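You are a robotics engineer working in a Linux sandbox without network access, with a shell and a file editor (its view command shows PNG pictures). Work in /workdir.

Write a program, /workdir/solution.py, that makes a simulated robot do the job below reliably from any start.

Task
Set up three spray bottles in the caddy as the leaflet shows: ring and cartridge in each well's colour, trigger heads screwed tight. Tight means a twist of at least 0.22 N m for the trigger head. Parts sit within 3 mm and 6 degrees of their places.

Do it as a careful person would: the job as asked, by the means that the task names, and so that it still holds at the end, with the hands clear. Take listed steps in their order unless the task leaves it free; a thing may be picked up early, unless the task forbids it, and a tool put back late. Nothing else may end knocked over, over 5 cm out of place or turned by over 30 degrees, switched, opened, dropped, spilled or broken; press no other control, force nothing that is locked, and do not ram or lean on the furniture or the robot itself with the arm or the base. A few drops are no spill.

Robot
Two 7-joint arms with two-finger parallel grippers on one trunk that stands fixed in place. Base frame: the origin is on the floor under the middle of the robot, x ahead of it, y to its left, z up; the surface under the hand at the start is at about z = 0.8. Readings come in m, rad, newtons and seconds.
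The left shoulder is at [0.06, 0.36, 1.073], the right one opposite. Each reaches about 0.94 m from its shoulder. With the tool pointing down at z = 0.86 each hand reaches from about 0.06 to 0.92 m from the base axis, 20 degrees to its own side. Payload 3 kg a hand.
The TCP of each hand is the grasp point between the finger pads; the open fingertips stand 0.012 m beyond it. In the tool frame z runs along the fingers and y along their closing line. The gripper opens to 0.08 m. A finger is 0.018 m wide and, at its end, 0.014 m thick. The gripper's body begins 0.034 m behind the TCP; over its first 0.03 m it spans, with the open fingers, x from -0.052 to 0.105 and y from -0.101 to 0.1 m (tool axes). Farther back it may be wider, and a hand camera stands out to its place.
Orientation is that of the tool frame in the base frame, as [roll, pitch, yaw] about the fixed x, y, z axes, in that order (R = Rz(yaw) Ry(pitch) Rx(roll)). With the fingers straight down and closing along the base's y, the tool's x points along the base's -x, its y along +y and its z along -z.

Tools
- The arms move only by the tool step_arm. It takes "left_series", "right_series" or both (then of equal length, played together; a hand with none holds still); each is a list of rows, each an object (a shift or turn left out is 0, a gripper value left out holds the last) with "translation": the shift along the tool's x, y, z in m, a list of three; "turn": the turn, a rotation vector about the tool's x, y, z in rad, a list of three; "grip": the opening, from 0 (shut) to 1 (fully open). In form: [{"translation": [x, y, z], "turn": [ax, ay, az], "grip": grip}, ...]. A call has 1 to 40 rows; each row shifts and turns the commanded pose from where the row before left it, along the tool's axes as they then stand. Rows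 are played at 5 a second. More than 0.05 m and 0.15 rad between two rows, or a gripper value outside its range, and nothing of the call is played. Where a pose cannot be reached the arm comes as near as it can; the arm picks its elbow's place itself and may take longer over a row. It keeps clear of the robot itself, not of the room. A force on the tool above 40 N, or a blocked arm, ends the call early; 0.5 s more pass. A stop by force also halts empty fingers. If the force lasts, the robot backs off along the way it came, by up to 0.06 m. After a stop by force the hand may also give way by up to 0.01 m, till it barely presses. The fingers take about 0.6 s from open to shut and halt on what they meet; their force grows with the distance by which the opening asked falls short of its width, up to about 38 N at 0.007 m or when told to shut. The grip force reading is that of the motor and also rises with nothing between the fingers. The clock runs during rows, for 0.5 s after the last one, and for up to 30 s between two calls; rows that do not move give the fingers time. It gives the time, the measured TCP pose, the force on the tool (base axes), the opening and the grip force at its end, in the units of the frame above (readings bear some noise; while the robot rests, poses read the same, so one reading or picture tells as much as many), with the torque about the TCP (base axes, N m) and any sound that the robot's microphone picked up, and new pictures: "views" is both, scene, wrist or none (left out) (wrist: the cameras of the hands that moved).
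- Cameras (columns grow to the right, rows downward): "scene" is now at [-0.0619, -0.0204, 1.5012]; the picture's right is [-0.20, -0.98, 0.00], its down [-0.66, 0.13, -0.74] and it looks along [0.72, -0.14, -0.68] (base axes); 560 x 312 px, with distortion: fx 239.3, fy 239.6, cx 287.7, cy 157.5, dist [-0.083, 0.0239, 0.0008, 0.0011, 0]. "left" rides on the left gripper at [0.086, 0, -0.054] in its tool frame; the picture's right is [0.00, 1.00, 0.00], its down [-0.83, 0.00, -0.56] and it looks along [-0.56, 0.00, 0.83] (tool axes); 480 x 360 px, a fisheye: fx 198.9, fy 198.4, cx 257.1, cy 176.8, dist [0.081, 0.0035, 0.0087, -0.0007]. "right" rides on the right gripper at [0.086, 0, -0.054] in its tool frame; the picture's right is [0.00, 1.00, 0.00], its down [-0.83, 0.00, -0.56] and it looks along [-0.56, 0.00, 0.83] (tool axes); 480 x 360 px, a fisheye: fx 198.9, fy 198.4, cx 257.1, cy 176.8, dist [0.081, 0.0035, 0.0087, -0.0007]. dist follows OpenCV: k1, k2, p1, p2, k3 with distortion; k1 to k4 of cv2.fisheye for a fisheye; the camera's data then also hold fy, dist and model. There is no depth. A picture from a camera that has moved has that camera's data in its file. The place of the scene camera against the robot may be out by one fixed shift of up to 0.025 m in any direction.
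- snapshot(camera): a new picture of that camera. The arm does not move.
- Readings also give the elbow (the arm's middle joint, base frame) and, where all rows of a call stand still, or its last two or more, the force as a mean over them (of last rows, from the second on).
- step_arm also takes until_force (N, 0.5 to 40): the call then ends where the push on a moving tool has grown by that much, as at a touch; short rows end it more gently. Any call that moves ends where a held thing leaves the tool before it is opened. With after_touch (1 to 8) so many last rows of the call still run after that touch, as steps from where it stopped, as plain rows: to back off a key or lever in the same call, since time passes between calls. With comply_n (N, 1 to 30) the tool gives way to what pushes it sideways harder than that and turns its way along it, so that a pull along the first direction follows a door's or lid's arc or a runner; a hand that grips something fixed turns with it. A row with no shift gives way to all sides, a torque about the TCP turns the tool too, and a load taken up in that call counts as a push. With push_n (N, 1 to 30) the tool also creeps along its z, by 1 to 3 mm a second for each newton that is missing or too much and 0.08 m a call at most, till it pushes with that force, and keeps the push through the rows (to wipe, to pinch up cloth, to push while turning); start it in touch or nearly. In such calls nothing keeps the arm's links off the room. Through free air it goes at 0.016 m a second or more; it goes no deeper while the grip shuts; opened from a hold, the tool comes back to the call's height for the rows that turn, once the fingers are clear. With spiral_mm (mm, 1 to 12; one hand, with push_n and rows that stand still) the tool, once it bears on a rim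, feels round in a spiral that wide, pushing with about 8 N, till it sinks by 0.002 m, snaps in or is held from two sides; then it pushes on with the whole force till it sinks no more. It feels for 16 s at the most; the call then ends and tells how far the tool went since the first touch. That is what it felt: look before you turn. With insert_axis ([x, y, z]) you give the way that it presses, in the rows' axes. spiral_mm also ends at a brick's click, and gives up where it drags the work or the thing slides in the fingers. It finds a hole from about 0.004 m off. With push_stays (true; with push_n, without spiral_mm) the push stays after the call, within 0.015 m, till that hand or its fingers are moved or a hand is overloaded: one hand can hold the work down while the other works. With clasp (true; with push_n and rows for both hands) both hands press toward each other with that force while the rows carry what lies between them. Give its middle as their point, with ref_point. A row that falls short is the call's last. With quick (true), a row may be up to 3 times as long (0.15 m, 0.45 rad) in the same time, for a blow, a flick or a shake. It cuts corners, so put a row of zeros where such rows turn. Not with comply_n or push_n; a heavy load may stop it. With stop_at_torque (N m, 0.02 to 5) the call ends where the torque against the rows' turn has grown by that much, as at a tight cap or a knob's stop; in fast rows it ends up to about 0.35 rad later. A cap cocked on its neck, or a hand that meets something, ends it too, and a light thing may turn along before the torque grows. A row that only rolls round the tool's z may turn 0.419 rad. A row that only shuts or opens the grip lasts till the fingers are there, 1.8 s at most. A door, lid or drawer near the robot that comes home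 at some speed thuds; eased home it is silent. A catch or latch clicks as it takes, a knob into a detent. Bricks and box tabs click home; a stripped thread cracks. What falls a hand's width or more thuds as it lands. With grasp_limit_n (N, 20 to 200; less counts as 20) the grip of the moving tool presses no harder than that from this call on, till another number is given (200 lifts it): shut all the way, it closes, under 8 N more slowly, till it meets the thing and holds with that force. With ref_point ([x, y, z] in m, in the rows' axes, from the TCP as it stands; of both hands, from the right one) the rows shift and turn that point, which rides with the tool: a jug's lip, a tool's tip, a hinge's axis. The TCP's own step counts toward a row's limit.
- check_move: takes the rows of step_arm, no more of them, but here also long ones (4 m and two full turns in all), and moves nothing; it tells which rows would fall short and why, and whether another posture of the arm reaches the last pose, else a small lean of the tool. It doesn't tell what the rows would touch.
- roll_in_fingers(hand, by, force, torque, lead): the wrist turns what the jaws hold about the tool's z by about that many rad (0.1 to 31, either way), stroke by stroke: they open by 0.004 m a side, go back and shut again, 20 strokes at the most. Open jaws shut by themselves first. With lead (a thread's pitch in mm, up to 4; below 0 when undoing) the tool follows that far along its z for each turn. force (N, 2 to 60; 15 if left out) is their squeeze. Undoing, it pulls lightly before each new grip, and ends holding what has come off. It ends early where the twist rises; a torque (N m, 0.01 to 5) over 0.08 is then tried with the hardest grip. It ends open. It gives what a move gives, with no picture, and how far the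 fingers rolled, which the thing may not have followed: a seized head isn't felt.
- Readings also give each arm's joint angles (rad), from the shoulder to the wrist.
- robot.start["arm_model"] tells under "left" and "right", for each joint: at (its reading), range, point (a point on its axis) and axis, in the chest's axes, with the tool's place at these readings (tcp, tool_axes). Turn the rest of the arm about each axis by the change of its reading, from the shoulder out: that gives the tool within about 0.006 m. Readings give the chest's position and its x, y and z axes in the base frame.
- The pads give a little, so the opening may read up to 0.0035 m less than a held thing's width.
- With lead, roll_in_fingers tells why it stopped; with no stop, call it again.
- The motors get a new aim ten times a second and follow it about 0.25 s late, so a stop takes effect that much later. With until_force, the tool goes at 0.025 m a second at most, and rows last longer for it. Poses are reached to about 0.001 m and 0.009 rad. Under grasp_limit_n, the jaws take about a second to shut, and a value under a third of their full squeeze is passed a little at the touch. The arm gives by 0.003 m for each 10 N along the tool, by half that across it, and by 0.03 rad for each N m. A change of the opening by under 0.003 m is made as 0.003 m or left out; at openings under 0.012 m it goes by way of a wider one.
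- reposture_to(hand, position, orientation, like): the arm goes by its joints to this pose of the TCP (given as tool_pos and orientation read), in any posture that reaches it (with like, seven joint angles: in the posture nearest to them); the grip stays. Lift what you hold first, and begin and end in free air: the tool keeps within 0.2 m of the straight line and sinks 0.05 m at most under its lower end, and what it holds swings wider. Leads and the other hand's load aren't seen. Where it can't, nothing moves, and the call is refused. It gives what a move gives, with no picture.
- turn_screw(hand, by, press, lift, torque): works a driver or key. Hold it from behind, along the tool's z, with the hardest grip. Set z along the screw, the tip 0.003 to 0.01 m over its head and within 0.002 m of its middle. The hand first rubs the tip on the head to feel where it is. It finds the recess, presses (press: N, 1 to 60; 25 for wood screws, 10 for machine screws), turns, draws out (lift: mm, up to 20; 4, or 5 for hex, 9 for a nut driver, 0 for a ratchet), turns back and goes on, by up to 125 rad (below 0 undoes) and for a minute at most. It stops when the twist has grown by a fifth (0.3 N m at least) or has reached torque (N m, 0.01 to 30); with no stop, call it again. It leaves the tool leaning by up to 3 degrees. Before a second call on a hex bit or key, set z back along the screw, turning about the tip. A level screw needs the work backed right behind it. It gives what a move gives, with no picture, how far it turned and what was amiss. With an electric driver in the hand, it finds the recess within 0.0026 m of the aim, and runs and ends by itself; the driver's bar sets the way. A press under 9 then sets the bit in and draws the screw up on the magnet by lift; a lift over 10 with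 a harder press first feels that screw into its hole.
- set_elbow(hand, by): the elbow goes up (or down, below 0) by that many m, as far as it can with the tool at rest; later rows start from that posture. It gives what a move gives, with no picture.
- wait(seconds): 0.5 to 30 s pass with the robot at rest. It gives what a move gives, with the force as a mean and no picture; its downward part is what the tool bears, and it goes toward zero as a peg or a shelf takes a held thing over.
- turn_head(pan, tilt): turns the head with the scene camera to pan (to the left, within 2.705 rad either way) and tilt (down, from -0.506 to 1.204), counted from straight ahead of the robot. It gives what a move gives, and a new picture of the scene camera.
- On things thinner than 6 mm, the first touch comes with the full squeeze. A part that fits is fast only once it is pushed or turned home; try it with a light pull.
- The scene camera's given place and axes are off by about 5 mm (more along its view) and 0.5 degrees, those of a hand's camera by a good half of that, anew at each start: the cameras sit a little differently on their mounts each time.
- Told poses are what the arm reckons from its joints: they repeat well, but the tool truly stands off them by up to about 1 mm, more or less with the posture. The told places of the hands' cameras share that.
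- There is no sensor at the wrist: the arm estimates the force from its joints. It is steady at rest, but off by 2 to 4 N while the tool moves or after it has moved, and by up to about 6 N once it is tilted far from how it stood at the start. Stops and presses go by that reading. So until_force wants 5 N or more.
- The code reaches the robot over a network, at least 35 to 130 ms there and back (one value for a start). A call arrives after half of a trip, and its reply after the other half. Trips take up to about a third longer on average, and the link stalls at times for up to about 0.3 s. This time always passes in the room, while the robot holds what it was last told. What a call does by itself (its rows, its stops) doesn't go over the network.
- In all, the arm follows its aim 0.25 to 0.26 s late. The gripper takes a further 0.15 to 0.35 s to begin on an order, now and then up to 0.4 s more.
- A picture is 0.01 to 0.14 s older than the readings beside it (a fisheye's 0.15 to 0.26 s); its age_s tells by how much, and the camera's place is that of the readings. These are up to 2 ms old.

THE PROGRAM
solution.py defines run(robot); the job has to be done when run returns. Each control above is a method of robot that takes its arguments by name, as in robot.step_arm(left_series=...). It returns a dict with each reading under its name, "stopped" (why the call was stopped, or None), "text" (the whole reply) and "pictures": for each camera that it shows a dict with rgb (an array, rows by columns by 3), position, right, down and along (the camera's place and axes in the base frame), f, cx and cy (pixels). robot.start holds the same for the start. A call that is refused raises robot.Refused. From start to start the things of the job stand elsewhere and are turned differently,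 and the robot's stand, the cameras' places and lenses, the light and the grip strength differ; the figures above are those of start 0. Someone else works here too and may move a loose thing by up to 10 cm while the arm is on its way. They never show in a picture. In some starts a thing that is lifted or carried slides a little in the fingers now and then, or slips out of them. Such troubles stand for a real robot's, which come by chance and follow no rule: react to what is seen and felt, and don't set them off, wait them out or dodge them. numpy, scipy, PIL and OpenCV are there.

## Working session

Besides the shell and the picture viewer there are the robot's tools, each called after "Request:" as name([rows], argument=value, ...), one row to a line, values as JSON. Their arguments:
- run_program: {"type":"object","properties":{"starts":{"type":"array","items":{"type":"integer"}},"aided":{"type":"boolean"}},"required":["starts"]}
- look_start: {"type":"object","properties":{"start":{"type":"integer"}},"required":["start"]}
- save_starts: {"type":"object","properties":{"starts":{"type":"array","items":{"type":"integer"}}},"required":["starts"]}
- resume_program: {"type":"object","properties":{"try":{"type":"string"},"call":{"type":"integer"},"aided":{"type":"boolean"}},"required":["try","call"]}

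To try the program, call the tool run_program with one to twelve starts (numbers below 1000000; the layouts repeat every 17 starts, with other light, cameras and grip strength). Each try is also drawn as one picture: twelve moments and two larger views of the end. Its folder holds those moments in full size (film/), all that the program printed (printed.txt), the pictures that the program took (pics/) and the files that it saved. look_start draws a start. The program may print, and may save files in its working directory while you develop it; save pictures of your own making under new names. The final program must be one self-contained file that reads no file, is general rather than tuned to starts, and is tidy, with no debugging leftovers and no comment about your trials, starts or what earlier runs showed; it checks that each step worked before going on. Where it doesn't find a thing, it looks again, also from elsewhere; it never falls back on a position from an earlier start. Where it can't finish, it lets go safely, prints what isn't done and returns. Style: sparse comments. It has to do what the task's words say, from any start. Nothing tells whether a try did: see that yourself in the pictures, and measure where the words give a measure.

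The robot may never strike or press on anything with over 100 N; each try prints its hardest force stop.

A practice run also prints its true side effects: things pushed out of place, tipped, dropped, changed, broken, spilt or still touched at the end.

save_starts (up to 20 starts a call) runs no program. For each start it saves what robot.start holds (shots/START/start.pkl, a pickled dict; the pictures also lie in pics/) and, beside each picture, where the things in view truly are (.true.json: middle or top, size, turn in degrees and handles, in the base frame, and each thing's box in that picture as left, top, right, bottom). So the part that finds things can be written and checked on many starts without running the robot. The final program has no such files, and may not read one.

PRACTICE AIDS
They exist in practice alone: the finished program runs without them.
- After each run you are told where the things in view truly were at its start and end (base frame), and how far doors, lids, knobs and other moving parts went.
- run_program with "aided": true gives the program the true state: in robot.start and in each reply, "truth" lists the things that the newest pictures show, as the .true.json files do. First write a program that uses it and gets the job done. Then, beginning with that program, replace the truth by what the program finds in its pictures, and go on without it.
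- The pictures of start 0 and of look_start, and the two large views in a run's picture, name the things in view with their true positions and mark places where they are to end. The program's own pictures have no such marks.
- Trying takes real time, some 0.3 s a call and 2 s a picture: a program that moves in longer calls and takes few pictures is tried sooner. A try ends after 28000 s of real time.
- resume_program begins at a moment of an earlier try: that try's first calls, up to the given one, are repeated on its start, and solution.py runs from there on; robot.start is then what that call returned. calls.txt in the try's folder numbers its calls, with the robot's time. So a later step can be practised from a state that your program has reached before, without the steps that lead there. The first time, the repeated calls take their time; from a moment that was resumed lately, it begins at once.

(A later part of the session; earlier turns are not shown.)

```bash
cd /workdir; cat src/e_plan.py src/f_rig.py src/g_scene.py
```

```text
# ---------------------------------------------------------------- ways to hold a part

HOVER = 70 * MM
SPINS = {"bottle": 4, "ring": 24, "cartridge": 24, "head": 1}


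class Holds:
    """Tool poses in a part's frame, before and after the jaws have centred the part.

    The hand comes to an exact hold along its own z, to a rough one from straight above.
    """

    def __init__(self, T, shut, width, opening, cost, rough):
        self.T, self.shut, self.width, self.opening, self.cost, self.rough = T, shut, width, opening, cost, rough


def exact_holds(name, rows):
    """From rows of spin, height, tilt, flip, how far the TCP stays back, width, opening and cost."""
    spin, height, tilt, flip, back, width, opening, cost = np.transpose(rows)
    T = turn(Z, spin * DEG) @ shift(Z, height * MM) @ turn(Y, tilt * DEG + np.pi) @ turn(Z, flip * np.pi)
    T = T @ shift(-Z, back * MM)
    fits = hand_gaps(SHAPES[name].skin, T, opening * MM, HOVER) > 1.4 * MM
    return Holds(T[fits], T[fits], width[fits] * MM, opening[fits] * MM, cost[fits], False)


def ring_height(tilt):
    return 2 + 12 * np.cos(tilt * DEG) + 9 * abs(np.sin(tilt * DEG))


HOLDS = {
    "bottle": exact_holds("bottle", [
        (0, height, tilt, 0, 0, 49, 66, abs(tilt) / 25 + cost) for tilt in range(-135, 136, 15)
        for height, cost in ((84.5, 0), (77, -0.2), (62, 0), (40, 0), (18, 1))]),
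    "ring": exact_holds("red ring", [
        (0, ring_height(tilt) + more, tilt, 0, 0, 44, 58, abs(tilt) / 15 + more)
        for tilt in range(-45, 46, 15) for more in (0, 2.5)]),
    "cartridge": exact_holds("red cartridge", [
        (0, 47.5, tilt, 0, back, 28, 42, abs(tilt) / 25 + back / 2) for tilt in range(-90, 91, 15) for back in (0, 6)]
        + [(0, 25, tilt, 0, 0, 20.5, 38, 4) for tilt in range(-135, 136, 15)]),
    "head": exact_holds("head", [
        (spin, 104, tilt, flip, back, 36, 45, abs(spin % 180 - 90) / 12 + abs(tilt - 75) / 15 + back / 2)
        for spin in (60, 75, 90, 105, 120, 240, 255, 270, 285, 300) for tilt in range(45, 150, 10)
        for flip in (0, 1) for back in (0, 5)]),
    "standing head": exact_holds("head", [(0, 149, 0, flip, 0, 21, 44, 6 - 6 * flip) for flip in (0, 1)]),
}
# Where else a part can be pinched: pose off its axis, range of heights, width, depth of the pads, spins.
PINCHES = {
    "bottle": [(pose(), (15, 84), 49, 9, 4), (pose(), (100, 110), 27.6, 9, 360)],
    "ring": [(pose(), (5, 5), 44, 13, 360), (shift(Y, 18.2 * MM), (6, 6), 7.4, 12, 360)],
    "cartridge": [(pose(), (47.5, 47.5), 28, 8, 360), (pose(), (10, 34), 20.5, 8, 360)],
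    "head": [(pose(), (10, 84), 4, 6, 360), (pose(), (103, 105), 36, 8, 360),
             (shift(X, 12.5 * MM) @ turn(X, np.pi / 2), (124.3, 124.3), 59, 12, 2)],
}


def pinched(pinch, genes):
    """Rough holds at a pinch, from rows of numbers between 0 and 1."""
    offset, (low, high), width, depth, spins = pinch
    spin, height, tilt, flip, roll, aside, back, play = genes.T
    roll, play = (roll - 0.5) * 60 * DEG, 6 + 10 * play
    aside = (2 * aside - 1) ** 3 * (80 - width - play) / 2
    back = back * (depth - width / 2 * abs(np.sin(roll)))
    T = turn(Z, np.floor(spin * spins) * 2 * np.pi / spins) @ shift(Z, (low + (high - low) * height) * MM)
    T = T @ offset @ turn(Y, 2 * np.pi * tilt) @ turn(Z, np.round(flip) * np.pi)
    cost = abs(roll) / (8 * DEG) + abs(aside) / 5 + back / 6 + (high - low) * (1 - height) / 50
    return Holds(T @ turn(X, roll) @ shift(Y, aside * MM) @ shift(-Z, back * MM), T @ shift(-Z, back * MM),
                 np.full(len(T), width * MM), (width + play + 2 * abs(aside)) * MM, cost, True)


def rough_holds(arms, world, body):
    """Searches for holds that keep clear of everything around the body."""
    def merit(holds):
        T = body.T @ holds.T
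        floors, zones = world.room_gaps(T, holds.opening)
        spare = np.max([arm.spare_reach(T) for arm in arms], 0)
        gaps = np.min([touchy(floors), zones, spare, -0.1 * T[:, 2, 2] - 0.04], 0)
        live = np.flatnonzero(gaps > -25 * MM)
        gaps[live] = np.minimum(gaps[live], touchy(hand_gaps(skin, T[live], holds.opening[live], far=4 * MM)))
        live = np.flatnonzero(gaps > -25 * MM)
        gaps[live] = np.minimum(gaps[live], hand_gaps(world.points, T[live], holds.opening[live]))
        return np.where(gaps > -25 * MM, -tight(gaps, -np.inf) - holds.cost, 1e5 * gaps)

    def touchy(gaps):
        return np.interp(gaps, MM * np.array([-99, 1.5, 4]), MM * np.array([-300, 1.5, 14]))

    random, skin, found = np.random.default_rng(0), body.skin, []
    for pinch, flip in itertools.product(PINCHES[body.kind], (0.0, 1.0)):
        genes = random.random((1200, 8))
        for spread in (0.12, 0.07, 0.04, 0.02, 0):
            genes[:, 3] = flip
            best = genes[np.argsort(-merit(pinched(pinch, genes)))[:12]]
            genes = np.vstack([best] + [best + spread * random.normal(size=best.shape) * (0.3, 1, 0.3, 0, 2, 2, 2, 2)
                                        for _ in range(10)])
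            genes[:, 4:], genes[:, 1] = np.clip(genes[:, 4:], 0, 1), np.clip(genes[:, 1], 0, 1)
        holds = pinched(pinch, best)
        fits = hand_gaps(skin, body.T @ holds.T, holds.opening) > 0.8 * MM
        found.append([column[fits] for column in (holds.T, holds.shut, holds.width, holds.opening, holds.cost)])
    return Holds(*(np.concatenate(column) for column in zip(*found)), True)


def holds_for(body):
    return HOLDS["standing head" if body.kind == "head" and lean(body.T) < 30 * DEG else body.kind]


# ---------------------------------------------------------------- planning

def spun(poses, count):
    return (np.array(poses)[:, None] @ turn(Z, np.arange(count) * 2 * np.pi / count)).reshape(-1, 4, 4)


def alike_poses(body):
    """The poses that look the same as the body's; round parts start with their y axis level."""
    T = body.T
    if SPINS[body.kind] > 4 and lean(T) > 3 * DEG:
        T = T @ turn(Z, heading(T[2, :3]))
    return spun([T], SPINS[body.kind])


def tight(gaps, least):
    """The cost of small gaps; infinite below the least."""
    return np.where(gaps > least, (np.maximum(13 * MM - gaps, 0) / (4 * MM)) ** 2, np.inf)


def reach(arm, world, poses, holds, base, rise=0.0, most=120):
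    """Costs and postures for the part in each pose (rows) with each hold (columns).

    With a rise, the part is in the hand and comes down from that far above.
    """
    cost = np.array(np.broadcast_to(base, (len(poses), len(holds.T))), float)
    postures = np.zeros(cost.shape + (7,))
    p, h = np.nonzero(np.isfinite(cost))
    T, total = poses[p] @ (holds.shut if rise else holds.T)[h], cost[p, h]

    def keep(chosen):
        nonlocal p, h, T, total
        p, h, T, total = p[chosen], h[chosen], T[chosen], total[chosen]
        return len(p)

    def best(count):
        order = np.argsort(total + 3 * np.random.default_rng(0).random(len(p)))
        return keep(order[np.isfinite(total[order])][:count])

    cost[:] = np.inf
    total += np.where(T[:, 2, 2] < 0.2, tight(arm.spare_reach(T), 0), np.inf)
    if not best(30 * most):
        return cost, postures
    floors, zones = world.room_gaps(T, holds.opening[h])
    total += np.where(floors > 1 * MM, tight(zones, 1 * MM), np.inf)
    if not best(8 * most):
        return cost, postures
    gaps = hand_gaps(world.points, T, holds.opening[h], 0 if holds.rough else HOVER)
    for share in (0.3, 0.6, 1) if rise else ():
        tilted = np.flatnonzero((gaps > 1 * MM) & (T[:, 2, 2] > -0.999))
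        above = shift(Z, share * rise) @ T[tilted]
        gaps[tilted] = np.minimum(gaps[tilted], hand_gaps(world.points, above, holds.width[h[tilted]]))
    total += tight(gaps, -1 * MM if holds.rough else 2.5 * MM)
    if not best(most):
        return cost, postures
    q, strain = arm.solve(T)
    for end in [shift(Z, HOVER) @ T if holds.rough else T @ shift(-Z, HOVER)] + [shift(Z, rise) @ T] * bool(rise):
        strain[arm.inverse(end, q, 6)[1] > 1 * MM] = np.inf
    cost[p, h], postures[p, h] = total + strain + tight(world.arm_gaps(arm, q), 0), q
    return cost, postures


class Goal:
    """Poses at which a part may be put, and their costs. It enters the place at `mouth` above them."""

    def __init__(self, kind, poses, mouth, cost=0.0):
        self.kind, self.poses, self.cost = kind, np.array(poses), np.zeros(len(poses)) + cost
        self.mouth, self.rise = mouth, mouth + 28 * MM


class Plan:
    def __init__(self, body, cost, arm, holds, h, pick, q_pick, goal, g, q_place):
        self.body, self.cost, self.arm, self.pick, self.q_pick, self.rough = body, cost, arm, pick, q_pick, holds.rough
        self.goal, self.place, self.q_place = goal, goal.poses[g], q_place
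        self.hold, self.shut, self.width, self.opening = holds.T[h], holds.shut[h], holds.width[h], holds.opening[h]


def cheapest(plans):
    return min(filter(None, plans), key=lambda plan: plan.cost, default=None)


def plan_move(arms, world, body, goal, holds=None):
    """The best way for one arm to take the body straight to the goal, or None."""
    holds, plans = holds or holds_for(body), []
    poses = body.T[None] if holds.rough else alike_poses(body)
    for arm in arms if goal and len(goal.poses) and len(holds.T) else ():
        pick, q_pick = reach(arm, world, poses, holds, holds.cost)
        place, q_place = reach(arm, world, goal.poses, holds, pick.min(0) + goal.cost[:, None], goal.rise)
        g, h = np.unravel_index(place.argmin(), place.shape)
        p = pick[:, h].argmin()
        if np.isfinite(place[g, h]):
            plans.append(Plan(body, place[g, h], arm, holds, h, poses[p], q_pick[p, h], goal, g, q_place[g, h]))
    return cheapest(plans)


def onward(arms, world, body, stops, goal):
    """The cost of taking the body from each of the stops on to the goal."""
    holds, count, costs = holds_for(body.at(stops[0])), SPINS[body.kind], []
    for arm in arms:
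        place = reach(arm, world, goal.poses, holds, holds.cost + goal.cost[:, None], goal.rise)[0].min(0)
        pick = reach(arm, world, spun(stops, count), holds, place, most=300)[0]
        costs.append(pick.reshape(len(stops), -1).min(1))
    return np.min(costs, 0)


def free_spots(board, points, count):
    """Places on the mat with the most room around them."""
    spots = carry(board.T, block(np.arange(-0.11, 0.1, 0.02), np.arange(-0.33, 0.34, 0.02), [0]))
    room = np.minimum(cKDTree(points[:, :2]).query(spots[:, :2])[0], 0.11)
    merit = room - 0.05 * np.linalg.norm(spots[:, :2] - board.T[:2, 3] + (0.1, 0), axis=1)
    chosen = []
    for _ in range(count):
        chosen.append(spots[merit.argmax()] * (1, 1, 0))
        merit[np.linalg.norm(spots[:, :2] - chosen[-1][:2], axis=1) < 0.05] = -np.inf
    return chosen


def layby(arms, board, world, later, body, goal, avoid):
    """A goal of places on the mat from which the body can go on to the given goal in the later world."""
    attitudes = [] if body.kind == "head" else resting(body.name, 0, MAT, (0, 30, 60) if body.kind == "bottle" else [0])
    if body.kind in LYING and lean(body.T) > 60 * DEG:
        lying = resting(body.name, LYING[body.kind], MAT, range(0, 360, 20))
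        attitudes += [T for T in lying if body.kind != "head" or T[2, 1] * body.T[2, 1] >= 0]
    taken = np.vstack([world.points, later.points, avoid])
    stops = np.array([pose(spot) @ T for spot in free_spots(board, taken, 8) for T in attitudes])
    skins = carry(stops, body.shape.skin[::3])
    room = cKDTree(taken).query(skins, distance_upper_bound=FAR)[0].min(1)
    inside = (abs(carry(inv(board.T), skins)[..., :2]) < (0.152, 0.385)).mean((1, 2)) > 0.97
    stops, room = stops[(room > 14 * MM) & inside], room[(room > 14 * MM) & inside]
    if not len(stops):
        return None
    cost = np.minimum(onward(arms, later, body, stops, goal), 60) + 3 * (lean(stops) > 0.1) + tight(room / 2, 0)
    return Goal("mat", spun(stops, SPINS[body.kind]), 10 * MM, np.repeat(cost, SPINS[body.kind]))


def way_out(arm, world, T, opening, load=None):
    """Poses through which the hand gets from T into the open, and the least gap on the way."""
    around = [(r * np.cos(a), r * np.sin(a), 55 * MM) for r in (6 * MM, 14 * MM, 35 * MM) for a in np.arange(8) * np.pi / 4]
    firsts = np.array([-HOVER * T[:3, 2], HOVER * Z] + around)
    steps = np.hstack([firsts[:, None] * np.linspace(0, 1, 7)[1:, None], firsts[:, None] + np.outer((1, 2, 3, 4), 0.02 * Z)])
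    poses = shift(steps.reshape(-1, 3), 1) @ T
    gaps = np.minimum(world.gaps(poses, opening, load), arm.spare_reach(poses) + 5 * MM).reshape(steps.shape[:2])
    ends = 5 + np.where(gaps[:, 5:].max(1) > 18 * MM, (gaps[:, 5:] > 18 * MM).argmax(1), gaps[:, 5:].argmax(1))
    gaps = np.where(np.arange(gaps.shape[1]) <= ends[:, None], np.minimum(gaps, 8 * MM), 8 * MM)
    merit = gaps.min(1) + gaps.mean(1)
    merit[:2] += (0.5 * MM, 1 * MM) if load is not None else (1.5 * MM, 0.5 * MM)
    best = merit.argmax()
    return [pose(steps[best, k]) @ T for k in sorted({5, ends[best]})], gaps[best].min()


def route(arm, world, begin, end, opening, load):
    """Postures through which the arm gets from one posture to another, raised as far as needed."""
    ends, best = arm.forward(np.array([begin, end]))[0], (-np.inf, None)
    for level, back in ((0, 0), (1.0, 0), (1.07, 0), (1.14, 0), (1.22, 0), (1.14, 0.12), (1.25, 0.15)):
        raised = ends.copy()
        raised[:, 2, 3] = np.maximum(raised[:, 2, 3], level)
        raised[:, 0, 3] -= back
        vias = arm.inverse(raised, np.array([begin, end]), 10, 0)[0]
        stops = [begin, *vias[np.linalg.norm(raised - ends, axis=(1, 2)) > 10 * MM], end]
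        q = np.vstack([np.linspace(a, b, int(abs(b - a).max() / 0.04) + 2) for a, b in zip(stops, stops[1:])])
        T = arm.forward(q)[0]
        gaps = np.minimum(world.gaps(T, opening, load), world.arm_gaps(arm, q) + 10 * MM)
        wanted = np.minimum(*(gaps[k] + 0.15 * np.linalg.norm(T[:, :3, 3] - T[k, :3, 3], axis=1) for k in (0, -1)))
        spare = np.min(gaps - np.minimum(wanted - 0.2 * abs(wanted), 22 * MM))
        if spare >= 0:
            return stops[1:]
        best = max(best, (spare, stops[1:]), key=lambda pair: pair[0])
    return best[1] if best[0] > -12 * MM else None


# ---------------------------------------------------------------- the robot

class Trouble(Exception):
    """A step did not go as planned."""


def rows_between(begin, end, step, angle=0.12):
    way, spin = end[:3, 3] - begin[:3, 3], rotvec(begin[:3, :3].T @ end[:3, :3])
    n = int(max(np.linalg.norm(way) / step, np.linalg.norm(spin) / angle)) + 1
    axes = [begin[:3, :3] @ Rotation.from_rotvec(spin * k / n).as_matrix() for k in range(n)]
    return [{"translation": (way @ R / n).tolist(), "turn": (spin / n).tolist()} for R in axes]


def apart(a, b):
    """Distance and angle between two poses."""
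    return np.linalg.norm(a[:3, 3] - b[:3, 3]), np.linalg.norm(rotvec(a[:3, :3].T @ b[:3, :3]))


def within(a, b, distance, angle):
    return bool(np.all(np.array(apart(a, b)) < (distance, angle)))


class Rig:
    """The robot's controls and its latest readings."""
    SPAN = 80 * MM

    def __init__(self, robot):
        self.robot, self.now = robot, robot.start
        self.arms = [Arm(side, robot.start) for side in ("right", "left")]

    def read(self, arm, name):
        return np.array(self.now[f"{arm.side}_{name}"])

    def tool(self, arm):
        return pose(self.read(arm, "tool_pos"), Rotation.from_euler("xyz", self.read(arm, "orientation")).as_matrix())

    def joints(self, arm):
        return self.read(arm, "joint angles")

    def width(self, arm):
        return float(self.read(arm, "gripper_width"))

    def play(self, arm, rows, **options):
        """Plays the rows; tells why they were stopped, if they were."""
        for first in range(0, len(rows), 40):
            self.now = self.robot.step_arm(**{arm.side + "_series": rows[first:first + 40]}, **options)
            if self.now["stopped"]:
                return self.now["stopped"]
        return None

    def slide(self, arm, poses, steps=40 * MM, **options):
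        """Moves the tool straight from pose to pose, in rows as long as the steps."""
        legs = zip([self.tool(arm), *poses], poses, np.broadcast_to(steps, len(poses)))
        return self.play(arm, [row for leg in legs for row in rows_between(*leg)], **options)

    def grip(self, arm, opening):
        if abs(self.width(arm) - opening) > 2 * MM:
            self.play(arm, [{"grip": float(opening / self.SPAN)}])

    def swing(self, arm, q, T=None, longest=1.8):
        """Goes straight through joint space to the posture, whose exact pose may be given."""
        begin = self.joints(arm)
        if abs(q - begin).max() < longest:
            goal = arm.forward(q[None])[0][0] if T is None else T
            try:
                self.now = self.robot.reposture_to(
                    hand=arm.side, position=goal[:3, 3].tolist(), like=q.tolist(),
                    orientation=Rotation.from_matrix(goal[:3, :3]).as_euler("xyz").tolist())
            except self.robot.Refused as refusal:
                if abs(q - begin).max() < 0.3:
                    raise Trouble(f"the {arm.side} arm cannot move there ({refusal})") from None
            else:
                if self.now["stopped"]:
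                    raise Trouble(f"the {arm.side} arm was stopped ({self.now['stopped']})")
                return
        self.swing(arm, (begin + q) / 2)
        self.swing(arm, q, T)

    def look(self, arm):
        self.now = self.robot.wait(seconds=0.5)
        picture = self.robot.snapshot(camera=arm.side)["pictures"][arm.side]
        return View(picture, self.tool(arm), self.width(arm), arm.mount)


# ---------------------------------------------------------------- what is where

NAMES = ["bottle"] * 3 + ["head"] * 3 + [f"{colour} {kind}" for kind in ("ring", "cartridge") for colour in COLOURS]
SEAT = {"bottle": 4 * MM, "ring": 86.4 * MM, "cartridge": 70.2 * MM, "head": 9 * MM}
MOUTH = {"bottle": 37 * MM, "ring": 30 * MM, "cartridge": 32 * MM, "head": 105 * MM, "post": 110.5 * MM}
THREAD_TRAVEL, CARTRIDGE_DROP = 5 * MM, 14 * MM
LEAFLET_SIDE = [(-0.25, 0.25), (0.4, 1), (-1, 0.26)]


def standing(body):
    return body.kind == "head" and lean(body.T) < 30 * DEG


class Well:
    """A well of the caddy, its colour, and the parts that sit in it."""

    def __init__(self, caddy, place, colour):
        self.caddy, self.place, self.colour, self.parts = caddy, place, colour, {}

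    def seat(self, kind):
        T = self.caddy.T @ pose(self.place * (MM, MM, 0) + SEAT["bottle"] * Z)
        if "bottle" in self.parts:
            T[:3, 3] = self.parts["bottle"].T[:3, 3]
        return T if kind == "bottle" else T @ shift(Z, SEAT[kind]) @ turn(Z, np.pi * (kind == "head"))

    @property
    def top(self):
        return list(self.parts.values())[-1] if self.parts else None

    def name(self, kind):
        return f"{self.colour} {kind}" if kind in ("ring", "cartridge") else kind


class Scene:
    def __init__(self, board, caddy):
        self.board, self.caddy = board, caddy
        self.fixed, self.loose, self.wells, self.zones = [caddy], [], [], [LEAFLET_SIDE]
        self.thread = 616 * DEG  # a head's turn from the first touch till it is tight

    def seated(self):
        return [part for well in self.wells for part in well.parts.values()]

    def bodies(self, *but):
        return [body for body in self.fixed + self.seated() + self.loose if body not in but]

    def missing(self, *held):
        names = list(NAMES)
        for body in self.seated() + self.loose + list(held):
            names.remove(body.name)
        return names

    def stage(self):
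        """The kind of part whose turn it is, or None when all are in."""
        return next((kind for kind in PARTS if any(kind not in well.parts for well in self.wells)), None)

    def move_caddy(self, T):
        change = T @ inv(self.caddy.T)
        for body in [self.caddy] + self.seated():
            body.T = change @ body.T

    def world(self, *but):
        return World(self.board, self.bodies(*but), self.zones)

    def later(self, body):
        """The world as it will be when it is the body's turn."""
        if body.kind == self.stage():
            return self.world(body)
        stage = PARTS.index(body.kind)
        filled = [Body(well.name(kind), well.seat(kind)) for well in self.wells for kind in PARTS[:stage]]
        waiting = [other for other in self.loose if other is not body and PARTS.index(other.kind) >= stage]
        return World(self.board, self.fixed + filled + waiting, self.zones)

    def post_poses(self):
        return [self.board.T @ pose(post * (MM, MM, 0) + 4 * MM * Z) for post in POSTS]

    def post_goal(self, arms, world):
        """The free posts in which a head can be stood and then taken from above."""
        taken = [body.T for body in self.loose if standing(body)]
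        poses = spun([T for T in self.post_poses() if all(apart(T, other)[0] > 30 * MM for other in taken)], 24)
        holds = HOLDS["standing head"]
        cost = np.min([reach(arm, world, poses, holds, holds.cost, MOUTH["post"])[0].min(1) for arm in arms], 0)
        return Goal("post", poses, MOUTH["post"], cost)

    def goal_for(self, arms, world, body):
        """Where the body has to go next. A lying head is stood in a post, to be taken from above."""
        if body.kind == "head" and not standing(body):
            return self.post_goal(arms, world)
        release = {"head": shift(Z, THREAD_TRAVEL) @ turn(Z, self.thread), "cartridge": shift(Z, CARTRIDGE_DROP)}
        poses = [well.seat(body.kind) @ release.get(body.kind, pose()) for well in self.wells
                 if well.name(body.kind) == body.name and body.kind not in well.parts]
        return Goal("well", spun(poses, SPINS[body.kind]), MOUTH[body.kind])

    def layby_for(self, arms, body, avoid=()):
        later = self.later(body)
        others = np.vstack([np.empty((0, 3)), *avoid])
        return layby(arms, self.board, self.world(body), later, body, self.goal_for(arms, later, body), others)

    def well_at(self, T):
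        return min(self.wells, key=lambda well: np.linalg.norm((well.seat("bottle") - T)[:2, 3]))
```

```bash
cd /workdir; cat src/h_eyes.py
```

```text
# ---------------------------------------------------------------- getting about and looking

# Board frame: where the hands look from (x, y, height over the mat, yaw in degrees).
SURVEY = {"right": ((0.02, 0, 0.25, 180), (0, -0.22, 0.25, 90), (-0.05, 0, 0.25, 0), (-0.03, -0.3, 0.25, 0),
                    (0, -0.27, 0.25, -90)),
          "left": ((-0.07, 0.36, 0.3, 90), (0.02, 0.3, 0.3, 180), (-0.12, 0.42, 0.3, 0), (-0.08, 0.08, 0.25, -20),
                   (-0.02, 0.2, 0.27, -90))}
SEATED = np.array([2 * MM, 2 * MM, 0.1 * MM, 0.05 * DEG, 0.05 * DEG, 0.1 * DEG])


class Scout:
    """Moves the hands clear of what is known, and keeps the scene up to date."""

    def __init__(self, robot):
        self.rig = Rig(robot)
        self.arms = self.rig.arms
        self.scene = None
        self.plan = self.grip = None  # the plan under way, and the pose of its part in the tool frame

    def held(self):
        return [] if self.grip is None else [self.plan.body]

    def load(self, arm):
        if self.grip is not None and arm is self.plan.arm:
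            return carry(self.grip, self.plan.body.shape.skin[::4])
        return None

    def go(self, arm, T, q):
        begin, stops = self.rig.joints(arm), [q]
        if self.scene:
            stops = route(arm, self.scene.world(), begin, q, self.rig.width(arm), self.load(arm))
        if not stops:
            raise Trouble(f"there is no clear way for the {arm.side} arm")
        for via in stops[:-1]:
            self.rig.swing(arm, via)
        self.rig.swing(arm, q, T)

    def park(self, arm):
        T = pose((0.3, np.sign(arm.shoulder[1]) * 0.45, 1.25)) @ DOWN
        if not within(self.rig.tool(arm), T, 20 * MM, 0.2):
            self.go(arm, T, arm.solve(T[None])[0][0])

    def travel(self, arm, T, near):
        """Takes the tool to the pose, in a posture near the given one, with the other arm out of the way."""
        for other in self.arms:
            if other is not arm:
                self.park(other)
        self.go(arm, T, arm.inverse(T[None], near[None], 15, 0)[0][0])

    def view_from(self, arms, place, yaw):
        """Looks down from the place, higher or leaning where it has to. Gives a list of one view or none."""
        for higher, tilt, arm in itertools.product((0, 0.07), (0, 12, 24, 36), arms):
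            sideways = unit(np.cross(place - arm.shoulder, Z))
            T = pose(place + higher * Z) @ turn(sideways, tilt * DEG) @ turn(Z, yaw) @ DOWN
            q, strain = arm.solve(T[None])
            if not np.isfinite(strain[0]) or arm.spare_reach(T[None])[0] < 10 * MM:
                continue
            if self.scene:
                world = self.scene.world()
                if min(world.gaps(T[None], Rig.SPAN, self.load(arm))[0], world.arm_gaps(arm, q)[0]) < 15 * MM:
                    continue
            self.travel(arm, T, q[0])
            return [self.rig.look(arm)]
        return []

    def views_around(self, point):
        arms = [self.plan.arm] if self.held() else sorted(self.arms, key=lambda arm: abs(arm.shoulder[1] - point[1]))
        height = MAT + (0.33 if self.held() else 0.21)
        return [view for yaw in np.array((-90, 0, 90, 180)) * DEG for view in self.view_from(
            arms, np.r_[point[:2] - 0.04 * np.array([np.cos(yaw), np.sin(yaw)]), height], yaw)]

    def views_all_over(self):
        board = self.scene.board.T
        arms = sorted(self.arms, key=lambda arm: self.rig.tool(arm)[0, 3], reverse=True)
        return [view for arm in arms for *place, yaw in SURVEY[arm.side]
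                for view in self.view_from([arm], carry(board, np.array(place)), heading(board[:3, 0]) + yaw * DEG)]

    def find_caddy(self):
        for arm in self.arms:
            self.rig.slide(arm, [shift(Z, max(1.18 - self.rig.tool(arm)[2, 3], 0)) @ self.rig.tool(arm)])
        for y in (-0.18, 0.05, -0.35):
            caddy, views = Body("caddy", pose((0.6, y, MAT))), self.view_from(self.arms, np.array([0.58, y, 1.22]), 0)
            if views and locate(caddy, views, yaws=range(-90, 90, 4), anew=True):
                return caddy
        raise Trouble("the caddy is not to be seen")

    def survey(self):
        """Finds the caddy, the board, the leaflet and the parts, and corrects the cameras' mounts."""
        caddy = self.find_caddy()
        board = Body("board", pose(caddy.T[:3, 3] + 35 * MM * X))
        scene = self.scene = Scene(board, caddy)
        views = self.views_all_over()
        fit([caddy, board], views, FLAT, mounts=[arm.mount for arm in self.arms])
        if not (locate(caddy, views) and locate(board, views, [caddy], range(-8, 9, 2))):
            raise Trouble("the caddy and its board are not seen well enough")
        fit([caddy, board], views, FLAT, FINE, mounts=[arm.mount for arm in self.arms])
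        colours = read_labels(caddy, nearest_views(caddy, views))
        if not colours:
            raise Trouble("the labels of the wells cannot be read")
        scene.wells = [Well(caddy, place, colour) for place, colour in zip(WELLS, colours)]
        leaflet = locate_leaflet(board, [view for view in views if view.mount is self.arms[1].mount])
        if leaflet.score > 0.45:
            scene.fixed, scene.zones = [caddy, leaflet], []
        self.find_parts(views)

    def find_parts(self, views, around=None):
        """Searches the views for the missing parts, and takes a closer look at doubtful places."""
        def sift(near):
            found, guesses = search(scene.missing(*self.held()), views, [scene.board] + scene.bodies(), scene.board, near)
            scene.loose += found
            return guesses

        scene, visited = self.scene, []
        if scene.missing(*self.held()):
            for guess in sift(around):
                if (len(visited) < (4 if around is None else 0) and guess.name in scene.missing(*self.held())
                        and all(np.linalg.norm(guess.centre - point) > 0.1 for point in visited)):
                    visited.append(guess.centre)
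                    views = views + self.views_around(guess.centre)
                    sift(guess.centre)

    def review(self, around=None):
        """Looks again around a point, or all over, and brings the scene up to date."""
        scene = self.scene
        views = self.views_all_over() if around is None else self.views_around(around)

        def in_sight(body, reach):
            return nearest_views(body, views) and (around is None or np.linalg.norm((body.centre - around)[:2]) < reach)

        caddy, board = scene.caddy.at(scene.caddy.T), scene.board.at(scene.board.T)
        if in_sight(caddy, 0.25):
            if not locate(caddy, views, scene.bodies(scene.caddy)):
                raise Trouble("the caddy is not to be seen")
            scene.move_caddy(caddy.T)
        if locate(board, views, scene.bodies(), ()):
            scene.board.T = board.T
        for body in [body for body in scene.loose if in_sight(body, 0.17)]:
            settle(body, views, [scene.board] + scene.bodies(body))
            if body.score < body.shape.enough:
                scene.loose.remove(body)
        for well in scene.wells:
            if in_sight(Body("bottle", well.seat("bottle")), 0.17):
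                self.check_well(well, views)
        if "head" in scene.missing(*self.held()):
            scene.loose += self.heads_in_posts(views)[:scene.missing(*self.held()).count("head")]
        self.find_parts(views, around)

    def heads_in_posts(self, views):
        scene, found = self.scene, []
        for post in scene.post_poses():
            if all(apart(post, body.T)[0] > 30 * MM for body in scene.loose if standing(body)):
                guesses = [Body("head", T) for T in spun([post], 36)]
                near = nearest_views(guesses[0], views)
                head = max(guesses, key=lambda guess: support(guess, near, [scene.board]))
                settle(head, views, [scene.board] + scene.bodies())
                found += [head] * (head.score > head.shape.enough)
        return found

    def sighted(self, body, views, slack):
        """A copy of the body, fitted to the views from where it was."""
        others = [other for other in [self.scene.board] + self.scene.bodies() if other is not body]
        others += [held.at(views[0].tool @ self.grip) for held in self.held()]
        seen = body.at(body.T)
        fit([seen], views, slack, COARSE, others)
        seen.score = support(seen, views, others)
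        return seen

    def track(self, body, views, slack=FLAT):
        """The body's corrected pose, or None if the views do not show it."""
        seen = self.sighted(body, views, slack)
        return seen.T if seen.score > body.shape.enough else None

    def sits(self, body, views):
        """Whether the views show the part on its seat."""
        def tones(view, tone, *profile):
            uv = view.project(carry(body.T, MM * lathe(*profile)))[:, None]
            return sample(view.tones[..., :4], uv)[:, 0, CHANNEL[tone]] * sample(view.valid, uv)[:, 0]

        if body.kind == "ring":
            return any(np.median(tones(view, body.name.split()[0], (19.5, 10))) > 0.2 for view in views)
        if body.kind == "cartridge":  # a dark hole in a light flange
            return any(tones(view, "white", (0, 47), (1.5, 47), (3, 47)).min()
                       < 0.55 * np.percentile(tones(view, "white", (9.5, 48.8)), 20) for view in views)
        T = self.track(body, views, SEATED if body.kind == "bottle" else FLAT) if views else None
        return T is not None and apart(T, body.T)[0] < 3 * MM

    def check_well(self, well, views):
        """Takes the well's top part off the record if it is not there, and puts a missing one on it that is."""
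        if well.top and not self.sits(well.top, nearest_views(well.top, views)):
            del well.parts[well.top.kind]
        kind = next((kind for kind in PARTS[:3] if kind not in well.parts), None)
        if kind and well.name(kind) in self.scene.missing(*self.held()):
            body = Body(well.name(kind), well.seat(kind))
            if self.sits(body, nearest_views(body, views)):
                well.parts[kind] = body
```

```bash
cd /workdir; cat src/i_job.py hook.py
```

```text
# ---------------------------------------------------------------- the job

IN_HAND = np.array([4 * MM, 0.3 * MM, 4 * MM, 0.7 * DEG, 8 * DEG, 1 * DEG])
EASY = 24
TIGHT = 0.42
PATIENCE = 16


class Job(Scout):
    def __init__(self, robot):
        super().__init__(robot)
        self.focus = None  # where to look again after trouble
        self.clear = set()  # parts that the bottles will not shut in
        self.tries = 0  # of putting down the part in the hand

    def run(self):
        troubles, doubt = 0, False
        while troubles < PATIENCE and not (self.scene and self.scene.wells and self.scene.stage() is None):
            try:
                if not (self.scene and self.scene.wells):
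                    self.survey()
                elif doubt:
                    self.recover()
                elif self.held():
                    self.deliver()
                else:
                    self.take(self.choose())
                doubt = False
            except Trouble as trouble:
                print(f"Trying again: {trouble}.")
                troubles, doubt = troubles + 1, True
        self.finish()

    def recover(self):
        for arm in self.arms:
            if self.rig.tool(arm)[2, 3] < MAT + 0.3:
                self.withdraw(arm, check=False)
        if self.held() and not self.holding():
            self.grip = None
        point, self.focus = self.focus, None
        if point is not None or self.held():
            self.review(self.scene.caddy.centre if point is None else point)
        if not self.held() and (point is None or self.scene.missing()):
            self.review()

    def finish(self):
        for step in (self.let_go, lambda: self.park(self.arms[0]), lambda: self.park(self.arms[1])):
            try:
                step()
            except Trouble as trouble:
                print(f"While finishing: {trouble}.")
        if not (self.scene and self.scene.wells):
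            print("Not done: the caddy was not found, so nothing is set up.")
            return
        undone = [f"{kind} of the {well.colour} well" for kind in PARTS for well in self.scene.wells
                  if kind not in well.parts]
        print(f"Not done: {', '.join(undone)}." if undone else "All three bottles are set up.")

    def let_go(self):
        if self.held():
            self.tries = PATIENCE
            self.deliver()

    # Choosing the next move

    def choose(self):
        scene, kind = self.scene, self.scene.stage()
        self.focus = None
        if kind == "bottle":
            shut_in = [body for body in scene.loose if body.kind != kind and not self.stays_in_reach(body)]
            plan = next(filter(None, map(self.aside, shut_in)), None) or next(filter(None, map(self.unblock, shut_in)), None)
            if plan:
                return plan
        bodies = [body for body in scene.loose if body.kind == kind]
        bodies = list(filter(standing, bodies)) or bodies
        plan = cheapest(self.direct(body, scene.world(body)) for body in bodies)
        if not plan or plan.cost > EASY:
            plan = cheapest([plan] + [self.aside(body) for body in bodies if not standing(body)])
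        plan = plan or next(filter(None, map(self.unblock, bodies)), None)
        if not plan:
            raise Trouble(f"no {kind} is in reach" if bodies else f"a {kind} is missing")
        return plan

    def direct(self, body, world):
        return plan_move(self.arms, world, body, self.scene.goal_for(self.arms, world, body))

    def graspable(self, body, world):
        holds = rough_holds(self.arms, world, body)
        return any(reach(arm, world, body.T[None], holds, holds.cost)[0].min(initial=np.inf) < 7 for arm in self.arms)

    def stays_in_reach(self, body):
        if body not in self.clear and not body.moves:
            later = self.scene.later(body)
            plan = self.direct(body, later)
            if not (plan and plan.cost < EASY or self.graspable(body, later)):
                return False
        self.clear.add(body)
        return True

    def aside(self, body, avoid=()):
        """A plan that moves the body to a better place on the mat."""
        if body.moves > 2:
            return None
        world, goal = self.scene.world(body), self.scene.layby_for(self.arms, body, avoid)
        plan = plan_move(self.arms, world, body, goal)
        if goal and (not plan or plan.cost > goal.cost.min() + 9):
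            plan = cheapest([plan, plan_move(self.arms, world, body, goal, rough_holds(self.arms, world, body))])
        if plan:
            plan.cost += 6 * body.moves
        return plan

    def unblock(self, body):
        """A plan that moves away a neighbour which keeps the hand from the body."""
        others = sorted((other for other in self.scene.loose if other is not body and not standing(other)),
                        key=lambda other: np.linalg.norm(other.centre - body.centre))
        around = body.centre + MM * lathe((50, 0), (100, 0), sides=16)
        for count in range(1, min(len(others), 3) + 1):
            if self.graspable(body, self.scene.world(body, *others[:count])):
                return next(filter(None, (self.aside(other, [around]) for other in others[count - 1::-1])), None)
        return None

    # Taking a part

    def holding(self):
        return abs(self.rig.width(self.plan.arm) - self.plan.width + 1.5 * MM) < min(6 * MM, 0.6 * self.plan.width)

    def take(self, plan):
        rig, scene, arm, body = self.rig, self.scene, plan.arm, plan.body
        self.plan, self.focus, self.tries, body.T = plan, body.centre, 0, plan.pick
        way = way_out(arm, scene.world(), body.T @ plan.hold, plan.opening)[0]
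        self.travel(arm, way[-1], plan.q_pick)
        rig.grip(arm, plan.opening)
        for stop in way[::-1]:
            if stop is not way[-1] and rig.slide(arm, [body.T @ inv(plan.pick) @ stop], until_force=10):
                raise Trouble(f"something is in the way above the {body.name}")
            self.aim(body, rig.look(arm))
        T = body.T @ plan.hold
        if rig.slide(arm, [T], until_force=10) and apart(rig.tool(arm), T)[0] > 2.5 * MM:
            raise Trouble(f"the hand met something on its way to the {body.name}")
        short = (inv(rig.tool(arm)) @ T)[:3, 3] * (1, 0, 1)
        rig.play(arm, [{"grip": 0.0}])
        if not self.holding():
            rig.grip(arm, plan.opening)
            raise Trouble(f"the fingers missed the {body.name}")
        self.grip = pose(short) @ inv(plan.shut)
        scene.loose.remove(body)
        if standing(body):
            if rig.slide(arm, [shift(Z, h) @ rig.tool(arm) for h in (25 * MM, MOUTH["post"] + 25 * MM)], until_force=12):
                raise Trouble("the head does not come out of its post")
        else:
            self.withdraw(arm)

    def aim(self, body, view):
        """Corrects the pose of the part that the hand is about to take."""
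        slack = FLAT * (1, 1, 1, 1, 1, 1 if SPINS[body.kind] <= 4 or lean(body.T) > 10 * DEG else 0.001)
        T = self.track(body, [view], slack)
        if T is None or not within(T, body.T, 12 * MM, 8 * DEG):
            raise Trouble(f"the {body.name} is no longer where it was")
        body.T = T

    def withdraw(self, arm, check=True):
        """Gets the hand, with what it holds, out into the open."""
        way = way_out(arm, self.scene.world(), self.rig.tool(arm), self.rig.width(arm), self.load(arm))[0]
        stopped = self.rig.slide(arm, way, until_force=12)
        if check and (stopped or self.held() and not self.holding()):
            raise Trouble(f"the {arm.side} hand was stopped or lost its part on the way up")

    # Putting it down

    def replan(self):
        """Plans anew where to put the part in the hand: on to its goal, else somewhere safe."""
        scene, old, body = self.scene, self.plan, self.plan.body
        world, hold = scene.world(), inv(self.grip)[None]
        holds = Holds(hold, hold, np.array([old.width]), np.array([old.opening]), np.zeros(1), old.rough)
        goals = [scene.goal_for(self.arms, world, body)] * (self.tries < 4 and not old.rough and old.goal.kind != "mat")
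        goals.append(scene.post_goal(self.arms, world) if standing(body) else scene.layby_for(self.arms, body))
        for goal in filter(None, goals):
            cost, q = reach(old.arm, world, goal.poses, holds, goal.cost[:, None], goal.rise)
            if np.isfinite(cost.min()):
                old.goal, old.place, old.q_place = goal, goal.poses[cost.argmin()], q[cost.argmin(), 0]
                return
        old.goal, old.place, old.q_place = Goal("mat", [body.T], 10 * MM), body.T, old.q_pick

    def deliver(self):
        if self.tries:
            self.replan()
        self.tries += 1
        rig, scene, plan = self.rig, self.scene, self.plan
        arm, body, goal = plan.arm, plan.body, plan.goal
        self.focus = carry(plan.place, body.shape.centre)
        self.travel(arm, shift(Z, goal.rise) @ plan.place @ inv(self.grip), plan.q_place)
        self.lower(plan)
        if goal.kind == "well" and body.kind == "head":
            self.screw(arm, scene.well_at(plan.place))
        body.T = rig.tool(arm) @ self.grip
        rig.play(arm, [{"grip": float(plan.opening / Rig.SPAN)}, {}])
        self.grip = None
        if goal.kind == "well":
            well = scene.well_at(plan.place)
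            body.T = well.seat(body.kind)
            well.parts[body.kind] = body
        else:
            body.T = plan.place
            body.moves += goal.kind == "mat"
            scene.loose.append(body)
        self.withdraw(arm)
        self.confirm(body, goal, rig.look(arm))

    def confirm(self, body, goal, view):
        T = self.track(body, [view], SEATED if goal.kind == "well" and body.kind != "head" else FLAT)
        body.T = body.T if T is None else T
        if not self.sits(body, [view]) if goal.kind == "well" else T is None:
            raise Trouble(f"the {body.name} is not where it was put")

    def check_grip(self, view):
        """Finds out whether the part has slid in the fingers."""
        body = self.plan.body.at(view.tool @ self.grip)
        if not self.holding():
            raise Trouble(f"the {body.name} slipped out of the fingers")
        seen = body.at(body.T)
        fit([seen], [view], IN_HAND, COARSE, frame=view.tool)
        seen.score = support(seen, [view])
        grip = inv(view.tool) @ seen.T
        if seen.score > support(body, [view]) + 0.03 and (body.kind == "head" or not within(grip, self.grip, 1.5 * MM, 2 * DEG)):
            self.grip = grip

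    def anchored(self, plan, view):
        """The place of the plan, corrected by where the view shows what takes the part."""
        scene = self.scene
        if plan.goal.kind == "mat":
            return plan.place
        anchor = scene.board if plan.goal.kind == "post" else scene.caddy
        T = self.track(anchor, [view], FLAT * 0.2)
        if T is None:
            raise Trouble(f"the {anchor.name} is no longer where it was")
        place = T @ inv(anchor.T) @ plan.place
        if anchor is scene.board:
            anchor.T = T
            return place
        scene.move_caddy(T)
        well = scene.well_at(place)
        if not well.top:
            return place
        seen = self.sighted(well.top, [view], SEATED)
        if seen.score > 0.35:
            change = shift((seen.centre - well.top.centre) * (1, 1, 0), 1)
            place = change @ place
            for part in well.parts.values():
                part.T = change @ part.T
        return place

    def lower(self, plan):
        """Lowers the part in the hand into its place."""
        rig, arm, goal = self.rig, plan.arm, plan.goal
        for _ in range(3):
            view = rig.look(arm)
            self.check_grip(view)
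            plan.place = self.anchored(plan, view)
            T = plan.place @ inv(self.grip)
            over = shift(Z, goal.mouth + 5 * MM) @ T
            if not rig.slide(arm, [over], until_force=8):
                heights = (goal.mouth + 5 * MM, goal.mouth - 5 * MM, min(20 * MM, goal.mouth - 5 * MM), -0.5 * MM)
                rig.slide(arm, [shift(Z, h) @ T for h in heights], MM * np.array([5, 2.5, 5, 3]), until_force=7)
            if rig.tool(arm)[2, 3] - T[2, 3] < (8 * MM if goal.kind == "mat" else 2.5 * MM):
                return
            rig.slide(arm, [shift(Z, 8 * MM) @ rig.tool(arm), shift(Z, goal.rise) @ T], 20 * MM)
        raise Trouble(f"the {plan.body.name} does not go into its place")

    # Screwing a head on

    def regrip(self, arm, height):
        """Lets go of the head, turns the hand back by half a turn above it, and takes it again at the height."""
        now = self.rig.tool(arm)[2, 3]
        rows = [{"grip": 0.5}, {}, {}] + [{"translation": [0, 0, (now - height - 34 * MM) / 2]}] * 2 + [{}]
        rows += [{"turn": [0, 0, -np.pi / 8]}] * 8 + [{}] + [{"translation": [0, 0, 34 * MM / 3]}] * 3 + [{}, {"grip": 0.0}]
        if self.rig.play(arm, rows) or not self.holding():
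            raise Trouble("the fingers lost the head while screwing it on")

    def twist(self, arm, angle, step, **options):
        """Turns the head clockwise under a light push; tells how far it went and whether it was stopped."""
        before, count = self.rig.joints(arm)[6], int(angle / step) + 1
        stopped = self.rig.play(arm, [{"turn": [0, 0, angle / count]}] * count, push_n=10, **options)
        return self.rig.joints(arm)[6] - before, stopped

    def tighten(self, arm):
        """Turns on in small steps while the twist grows; tells whether it got tight."""
        for step in range(6):
            self.rig.play(arm, [{"turn": [0, 0, 1.7 * DEG]}, {}, {}], push_n=10)
            torque = self.rig.read(arm, "torque")[2]
            if torque > TIGHT or torque < 0.1 * step:
                return torque > TIGHT
        return False

    def screw(self, arm, well):
        rig, scene, turned = self.rig, self.scene, 0.0
        seat = well.seat("head")[2, 3] + HOLDS["standing head"].T[0, 2, 3]
        while turned < scene.thread + 2 * np.pi:
            room, quick = arm.high[6] - 0.13 - rig.joints(arm)[6], scene.thread - 35 * DEG - turned
            if room < (0.15 if quick > 0.1 else 0.8):
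                self.regrip(arm, seat + THREAD_TRAVEL * max(1 - turned / scene.thread, 0))
                continue
            angle, step = (min(room, quick), 0.2) if quick > 0.1 else (min(room - 0.3, 1.5), 0.05)
            gone, stopped = self.twist(arm, angle, step, stop_at_torque=0.3)
            turned += gone
            if stopped and self.tighten(arm):
                return
        raise Trouble("the head does not get tight")


def run(robot):
    Job(robot).run()


# ======== dev hooks
import os, pickle, time, traceback
np.set_printoptions(suppress=True, linewidth=200, precision=1)
LOG = open("log.txt", "w"); SHOTS = []; STATES = []; CALLS = [0]; JOB = [None]; T0 = time.process_time()
def log(*a): print(f"[{CALLS[0]} {JOB[0].rig.now['clock']:.0f}s c{time.process_time()-T0:.0f}]", *a, file=LOG, flush=True)
class Spy:
    def __init__(s, r): s.r, s.start, s.Refused, s.last = r, r.start, r.Refused, None
    def __getattr__(s, k):
        def f(**a):
            CALLS[0] += 1
            try: s.last = getattr(s.r, k)(**a)
            except s.Refused as e: log("  refused", k, str(e)[:100]); raise
            extra = [l[:110] for l in s.last["text"].split("\n") if "sound" in l or "heard" in l]
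            if s.last["stopped"] or extra: log("  stop:", k, (s.last["stopped"] or "")[:90], *extra)
            return s.last
        return f
def rel(p): return np.round((p[:3] - JOB[0].scene.board.T[:3, 3]) * 1000).astype(int)
def truth_err(b):
    tr = JOB[0].rig.robot.last.get("truth") or []
    key = {"caddy": "bottle caddy", "board": "bottle caddy board", "bottle": "square bottle", "head": "trigger head"}.get(b.name)
    tr = [t for t in tr if (t["name"] == key if key else t["name"].startswith(b.name.split()[0]) and t["name"].endswith(b.kind))]
    if not tr: return ""
    t = min(tr, key=lambda t: np.linalg.norm(b.centre - t["centre"]))
    d = (b.centre - t["centre"]) * 1000
    return f"err{d[:2] if b.name == 'board' else d} tilt {lean(b.T)/DEG:.0f}/{t['tilt']} yaw {t['yaw']}"
def diff(a, b):
    return f"{(a[:3, 3] - b[:3, 3]) * 1000} {rotvec(a[:3, :3] @ b[:3, :3].T) / DEG}"
def hook(cls, name):
    def deco(f):
        old = getattr(cls, name); setattr(cls, name, lambda self, *a, **k: f(old, self, *a, **k))
    return deco
def dump(job):
    sc = job.scene; B = lambda b: (b.name, b.T.copy(), b.moves)
    return dict(call=CALLS[0], board=B(sc.board), fixed=[B(b) for b in sc.fixed], loose=[B(b) for b in sc.loose], zones=sc.zones, thread=sc.thread,
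                wells=[(w.place, w.colour, [B(b) for b in w.parts.values()]) for w in sc.wells], mounts=[a.mount.copy() for a in job.arms])
def undump(d):
    def B(x):
        b = Body(x[0], x[1]); b.moves = x[2]; return b
    fixed = [B(x) for x in d["fixed"]]; sc = Scene(B(d["board"]), fixed[0]); sc.fixed, sc.zones, sc.thread = fixed, d["zones"], d["thread"]
    sc.loose = [B(x) for x in d["loose"]]
    for place, colour, parts in d["wells"]:
        w = Well(sc.caddy, place, colour); w.parts = {b.kind: b for b in map(B, parts)}; sc.wells.append(w)
    return sc
@hook(Rig, "look")
def _(old, self, arm):
    v = old(self, arm); r = self.robot.last; p = dict(r["pictures"][arm.side]); job = JOB[0]
    p["rgb"] = cv2.imencode(".png", np.asarray(p["rgb"]))[1]
    SHOTS.append(dict(picture=p, tool=v.tool, width=self.width(arm), hand=arm.side, call=CALLS[0], truth=r.get("truth"), scene=job.scene and dump(job),
                      held=job.held() and (job.plan.body.name, job.grip.copy())))
    return v
@hook(Job, "choose")
def _(old, self):
    STATES.append(dump(self)); pickle.dump((STATES, SHOTS), open("dev.pkl", "wb"))
    p = old(self); T, P = p.pick @ p.hold, p.place @ p.shut
    log(f"PLAN {p.body.name} {rel(p.body.centre)} -> {p.goal.kind} {rel(p.place[:, 3])} {p.arm.side} cost {p.cost:.0f} rough {p.rough} w{p.width*1000:.0f} o{p.opening*1000:.0f} z{p.hold[2,3]*1000:.0f} tilt {180-lean(T)/DEG:.0f}/{180-lean(P)/DEG:.0f}")
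    return p
@hook(Scout, "find_parts")
def _(old, self, *a):
    old(self, *a); sc = self.scene
    log("FOUND", *[f"{b.name[0]}{b.kind[0].upper()}{rel(b.centre)[:2]}t{lean(b.T)/DEG:.0f}:{b.score:.2f}" for b in sc.loose], "missing", sc.missing(*self.held()), "fixed", len(sc.fixed))
@hook(Scout, "sighted")
def _(old, self, body, views, *a):
    s = old(self, body, views, *a)
    log(f"  track {body.name} #{len(SHOTS)-1} s{s.score:.2f}", f"d{(s.centre - body.centre)[:2]*1000} {rotvec(s.T[:3,:3]@body.T[:3,:3].T)[2]/DEG:.1f}", truth_err(s))
    return s
PATIENCE = 5
@hook(Job, "check_grip")
def _(old, self, view):
    b = self.plan.body.at(view.tool @ self.grip); s = b.at(b.T); fit([s], [view], IN_HAND, COARSE, frame=view.tool); g = self.grip
    old(self, view)
    log(f"  grip #{len(SHOTS)-1} w{self.rig.width(self.plan.arm)*1000:.1f} s{support(b,[view]):.2f}>{support(s,[view]):.2f}", diff(inv(view.tool) @ s.T, g), "USED" if g is not self.grip else "", truth_err(b.at(view.tool @ self.grip)))
@hook(Rig, "slide")
def _(old, self, arm, poses, *a, **k):
    r = old(self, arm, poses, *a, **k)
    if r or apart(self.tool(arm), poses[-1])[0] > 1.5 * MM: log("  slide off", diff(self.tool(arm), poses[-1]), self.read(arm, "wrist_force"))
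    return r
@hook(Job, "twist")
def _(old, self, arm, *a, **k):
    r = old(self, arm, *a, **k); log(f"  twist {r[0]/DEG:.0f} z{self.rig.tool(arm)[2,3]:.4f} tq {self.rig.read(arm,'torque')[2]:.2f} w{self.rig.width(arm)*1000:.1f}"); return r
@hook(Job, "tighten")
def _(old, self, arm):
    c = CALLS[0]; r = old(self, arm); log(f"  tighten {r} steps {CALLS[0]-c} tq {self.rig.read(arm,'torque')[2]:.2f}"); return r
_init = Trouble.__init__
def _t(self, *a): _init(self, *a); log("TROUBLE", *a)
Trouble.__init__ = _t
def run(robot):
    spy = Spy(robot)
    if "arm_model" not in robot.start:
        import glob
        name, call = open("/workdir/resume.txt").read().split(); start = pickle.load(open(f"/workdir/runs/{name}/start.pkl", "rb"))
        spy.start = start; job = JOB[0] = Job(spy); job.rig.now = robot.start; CALLS[0] = int(call)
        d = [d for d in pickle.load(open(f"/workdir/runs/{name}/dev.pkl", "rb"))[0] if d["call"] == int(call)][0]
        job.scene = undump(d)
        for arm, m in zip(job.arms, d["mounts"]): arm.mount[:] = m
    else:
        start = {k: v for k, v in robot.start.items() if k != "pictures"}; job = JOB[0] = Job(spy)
    pickle.dump(start, open("start.pkl", "wb"))
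    try: job.run(); log("END")
    except Exception: log(traceback.format_exc()); print(traceback.format_exc()[-600:])
    finally: pickle.dump((STATES, SHOTS), open("dev.pkl", "wb"))
```

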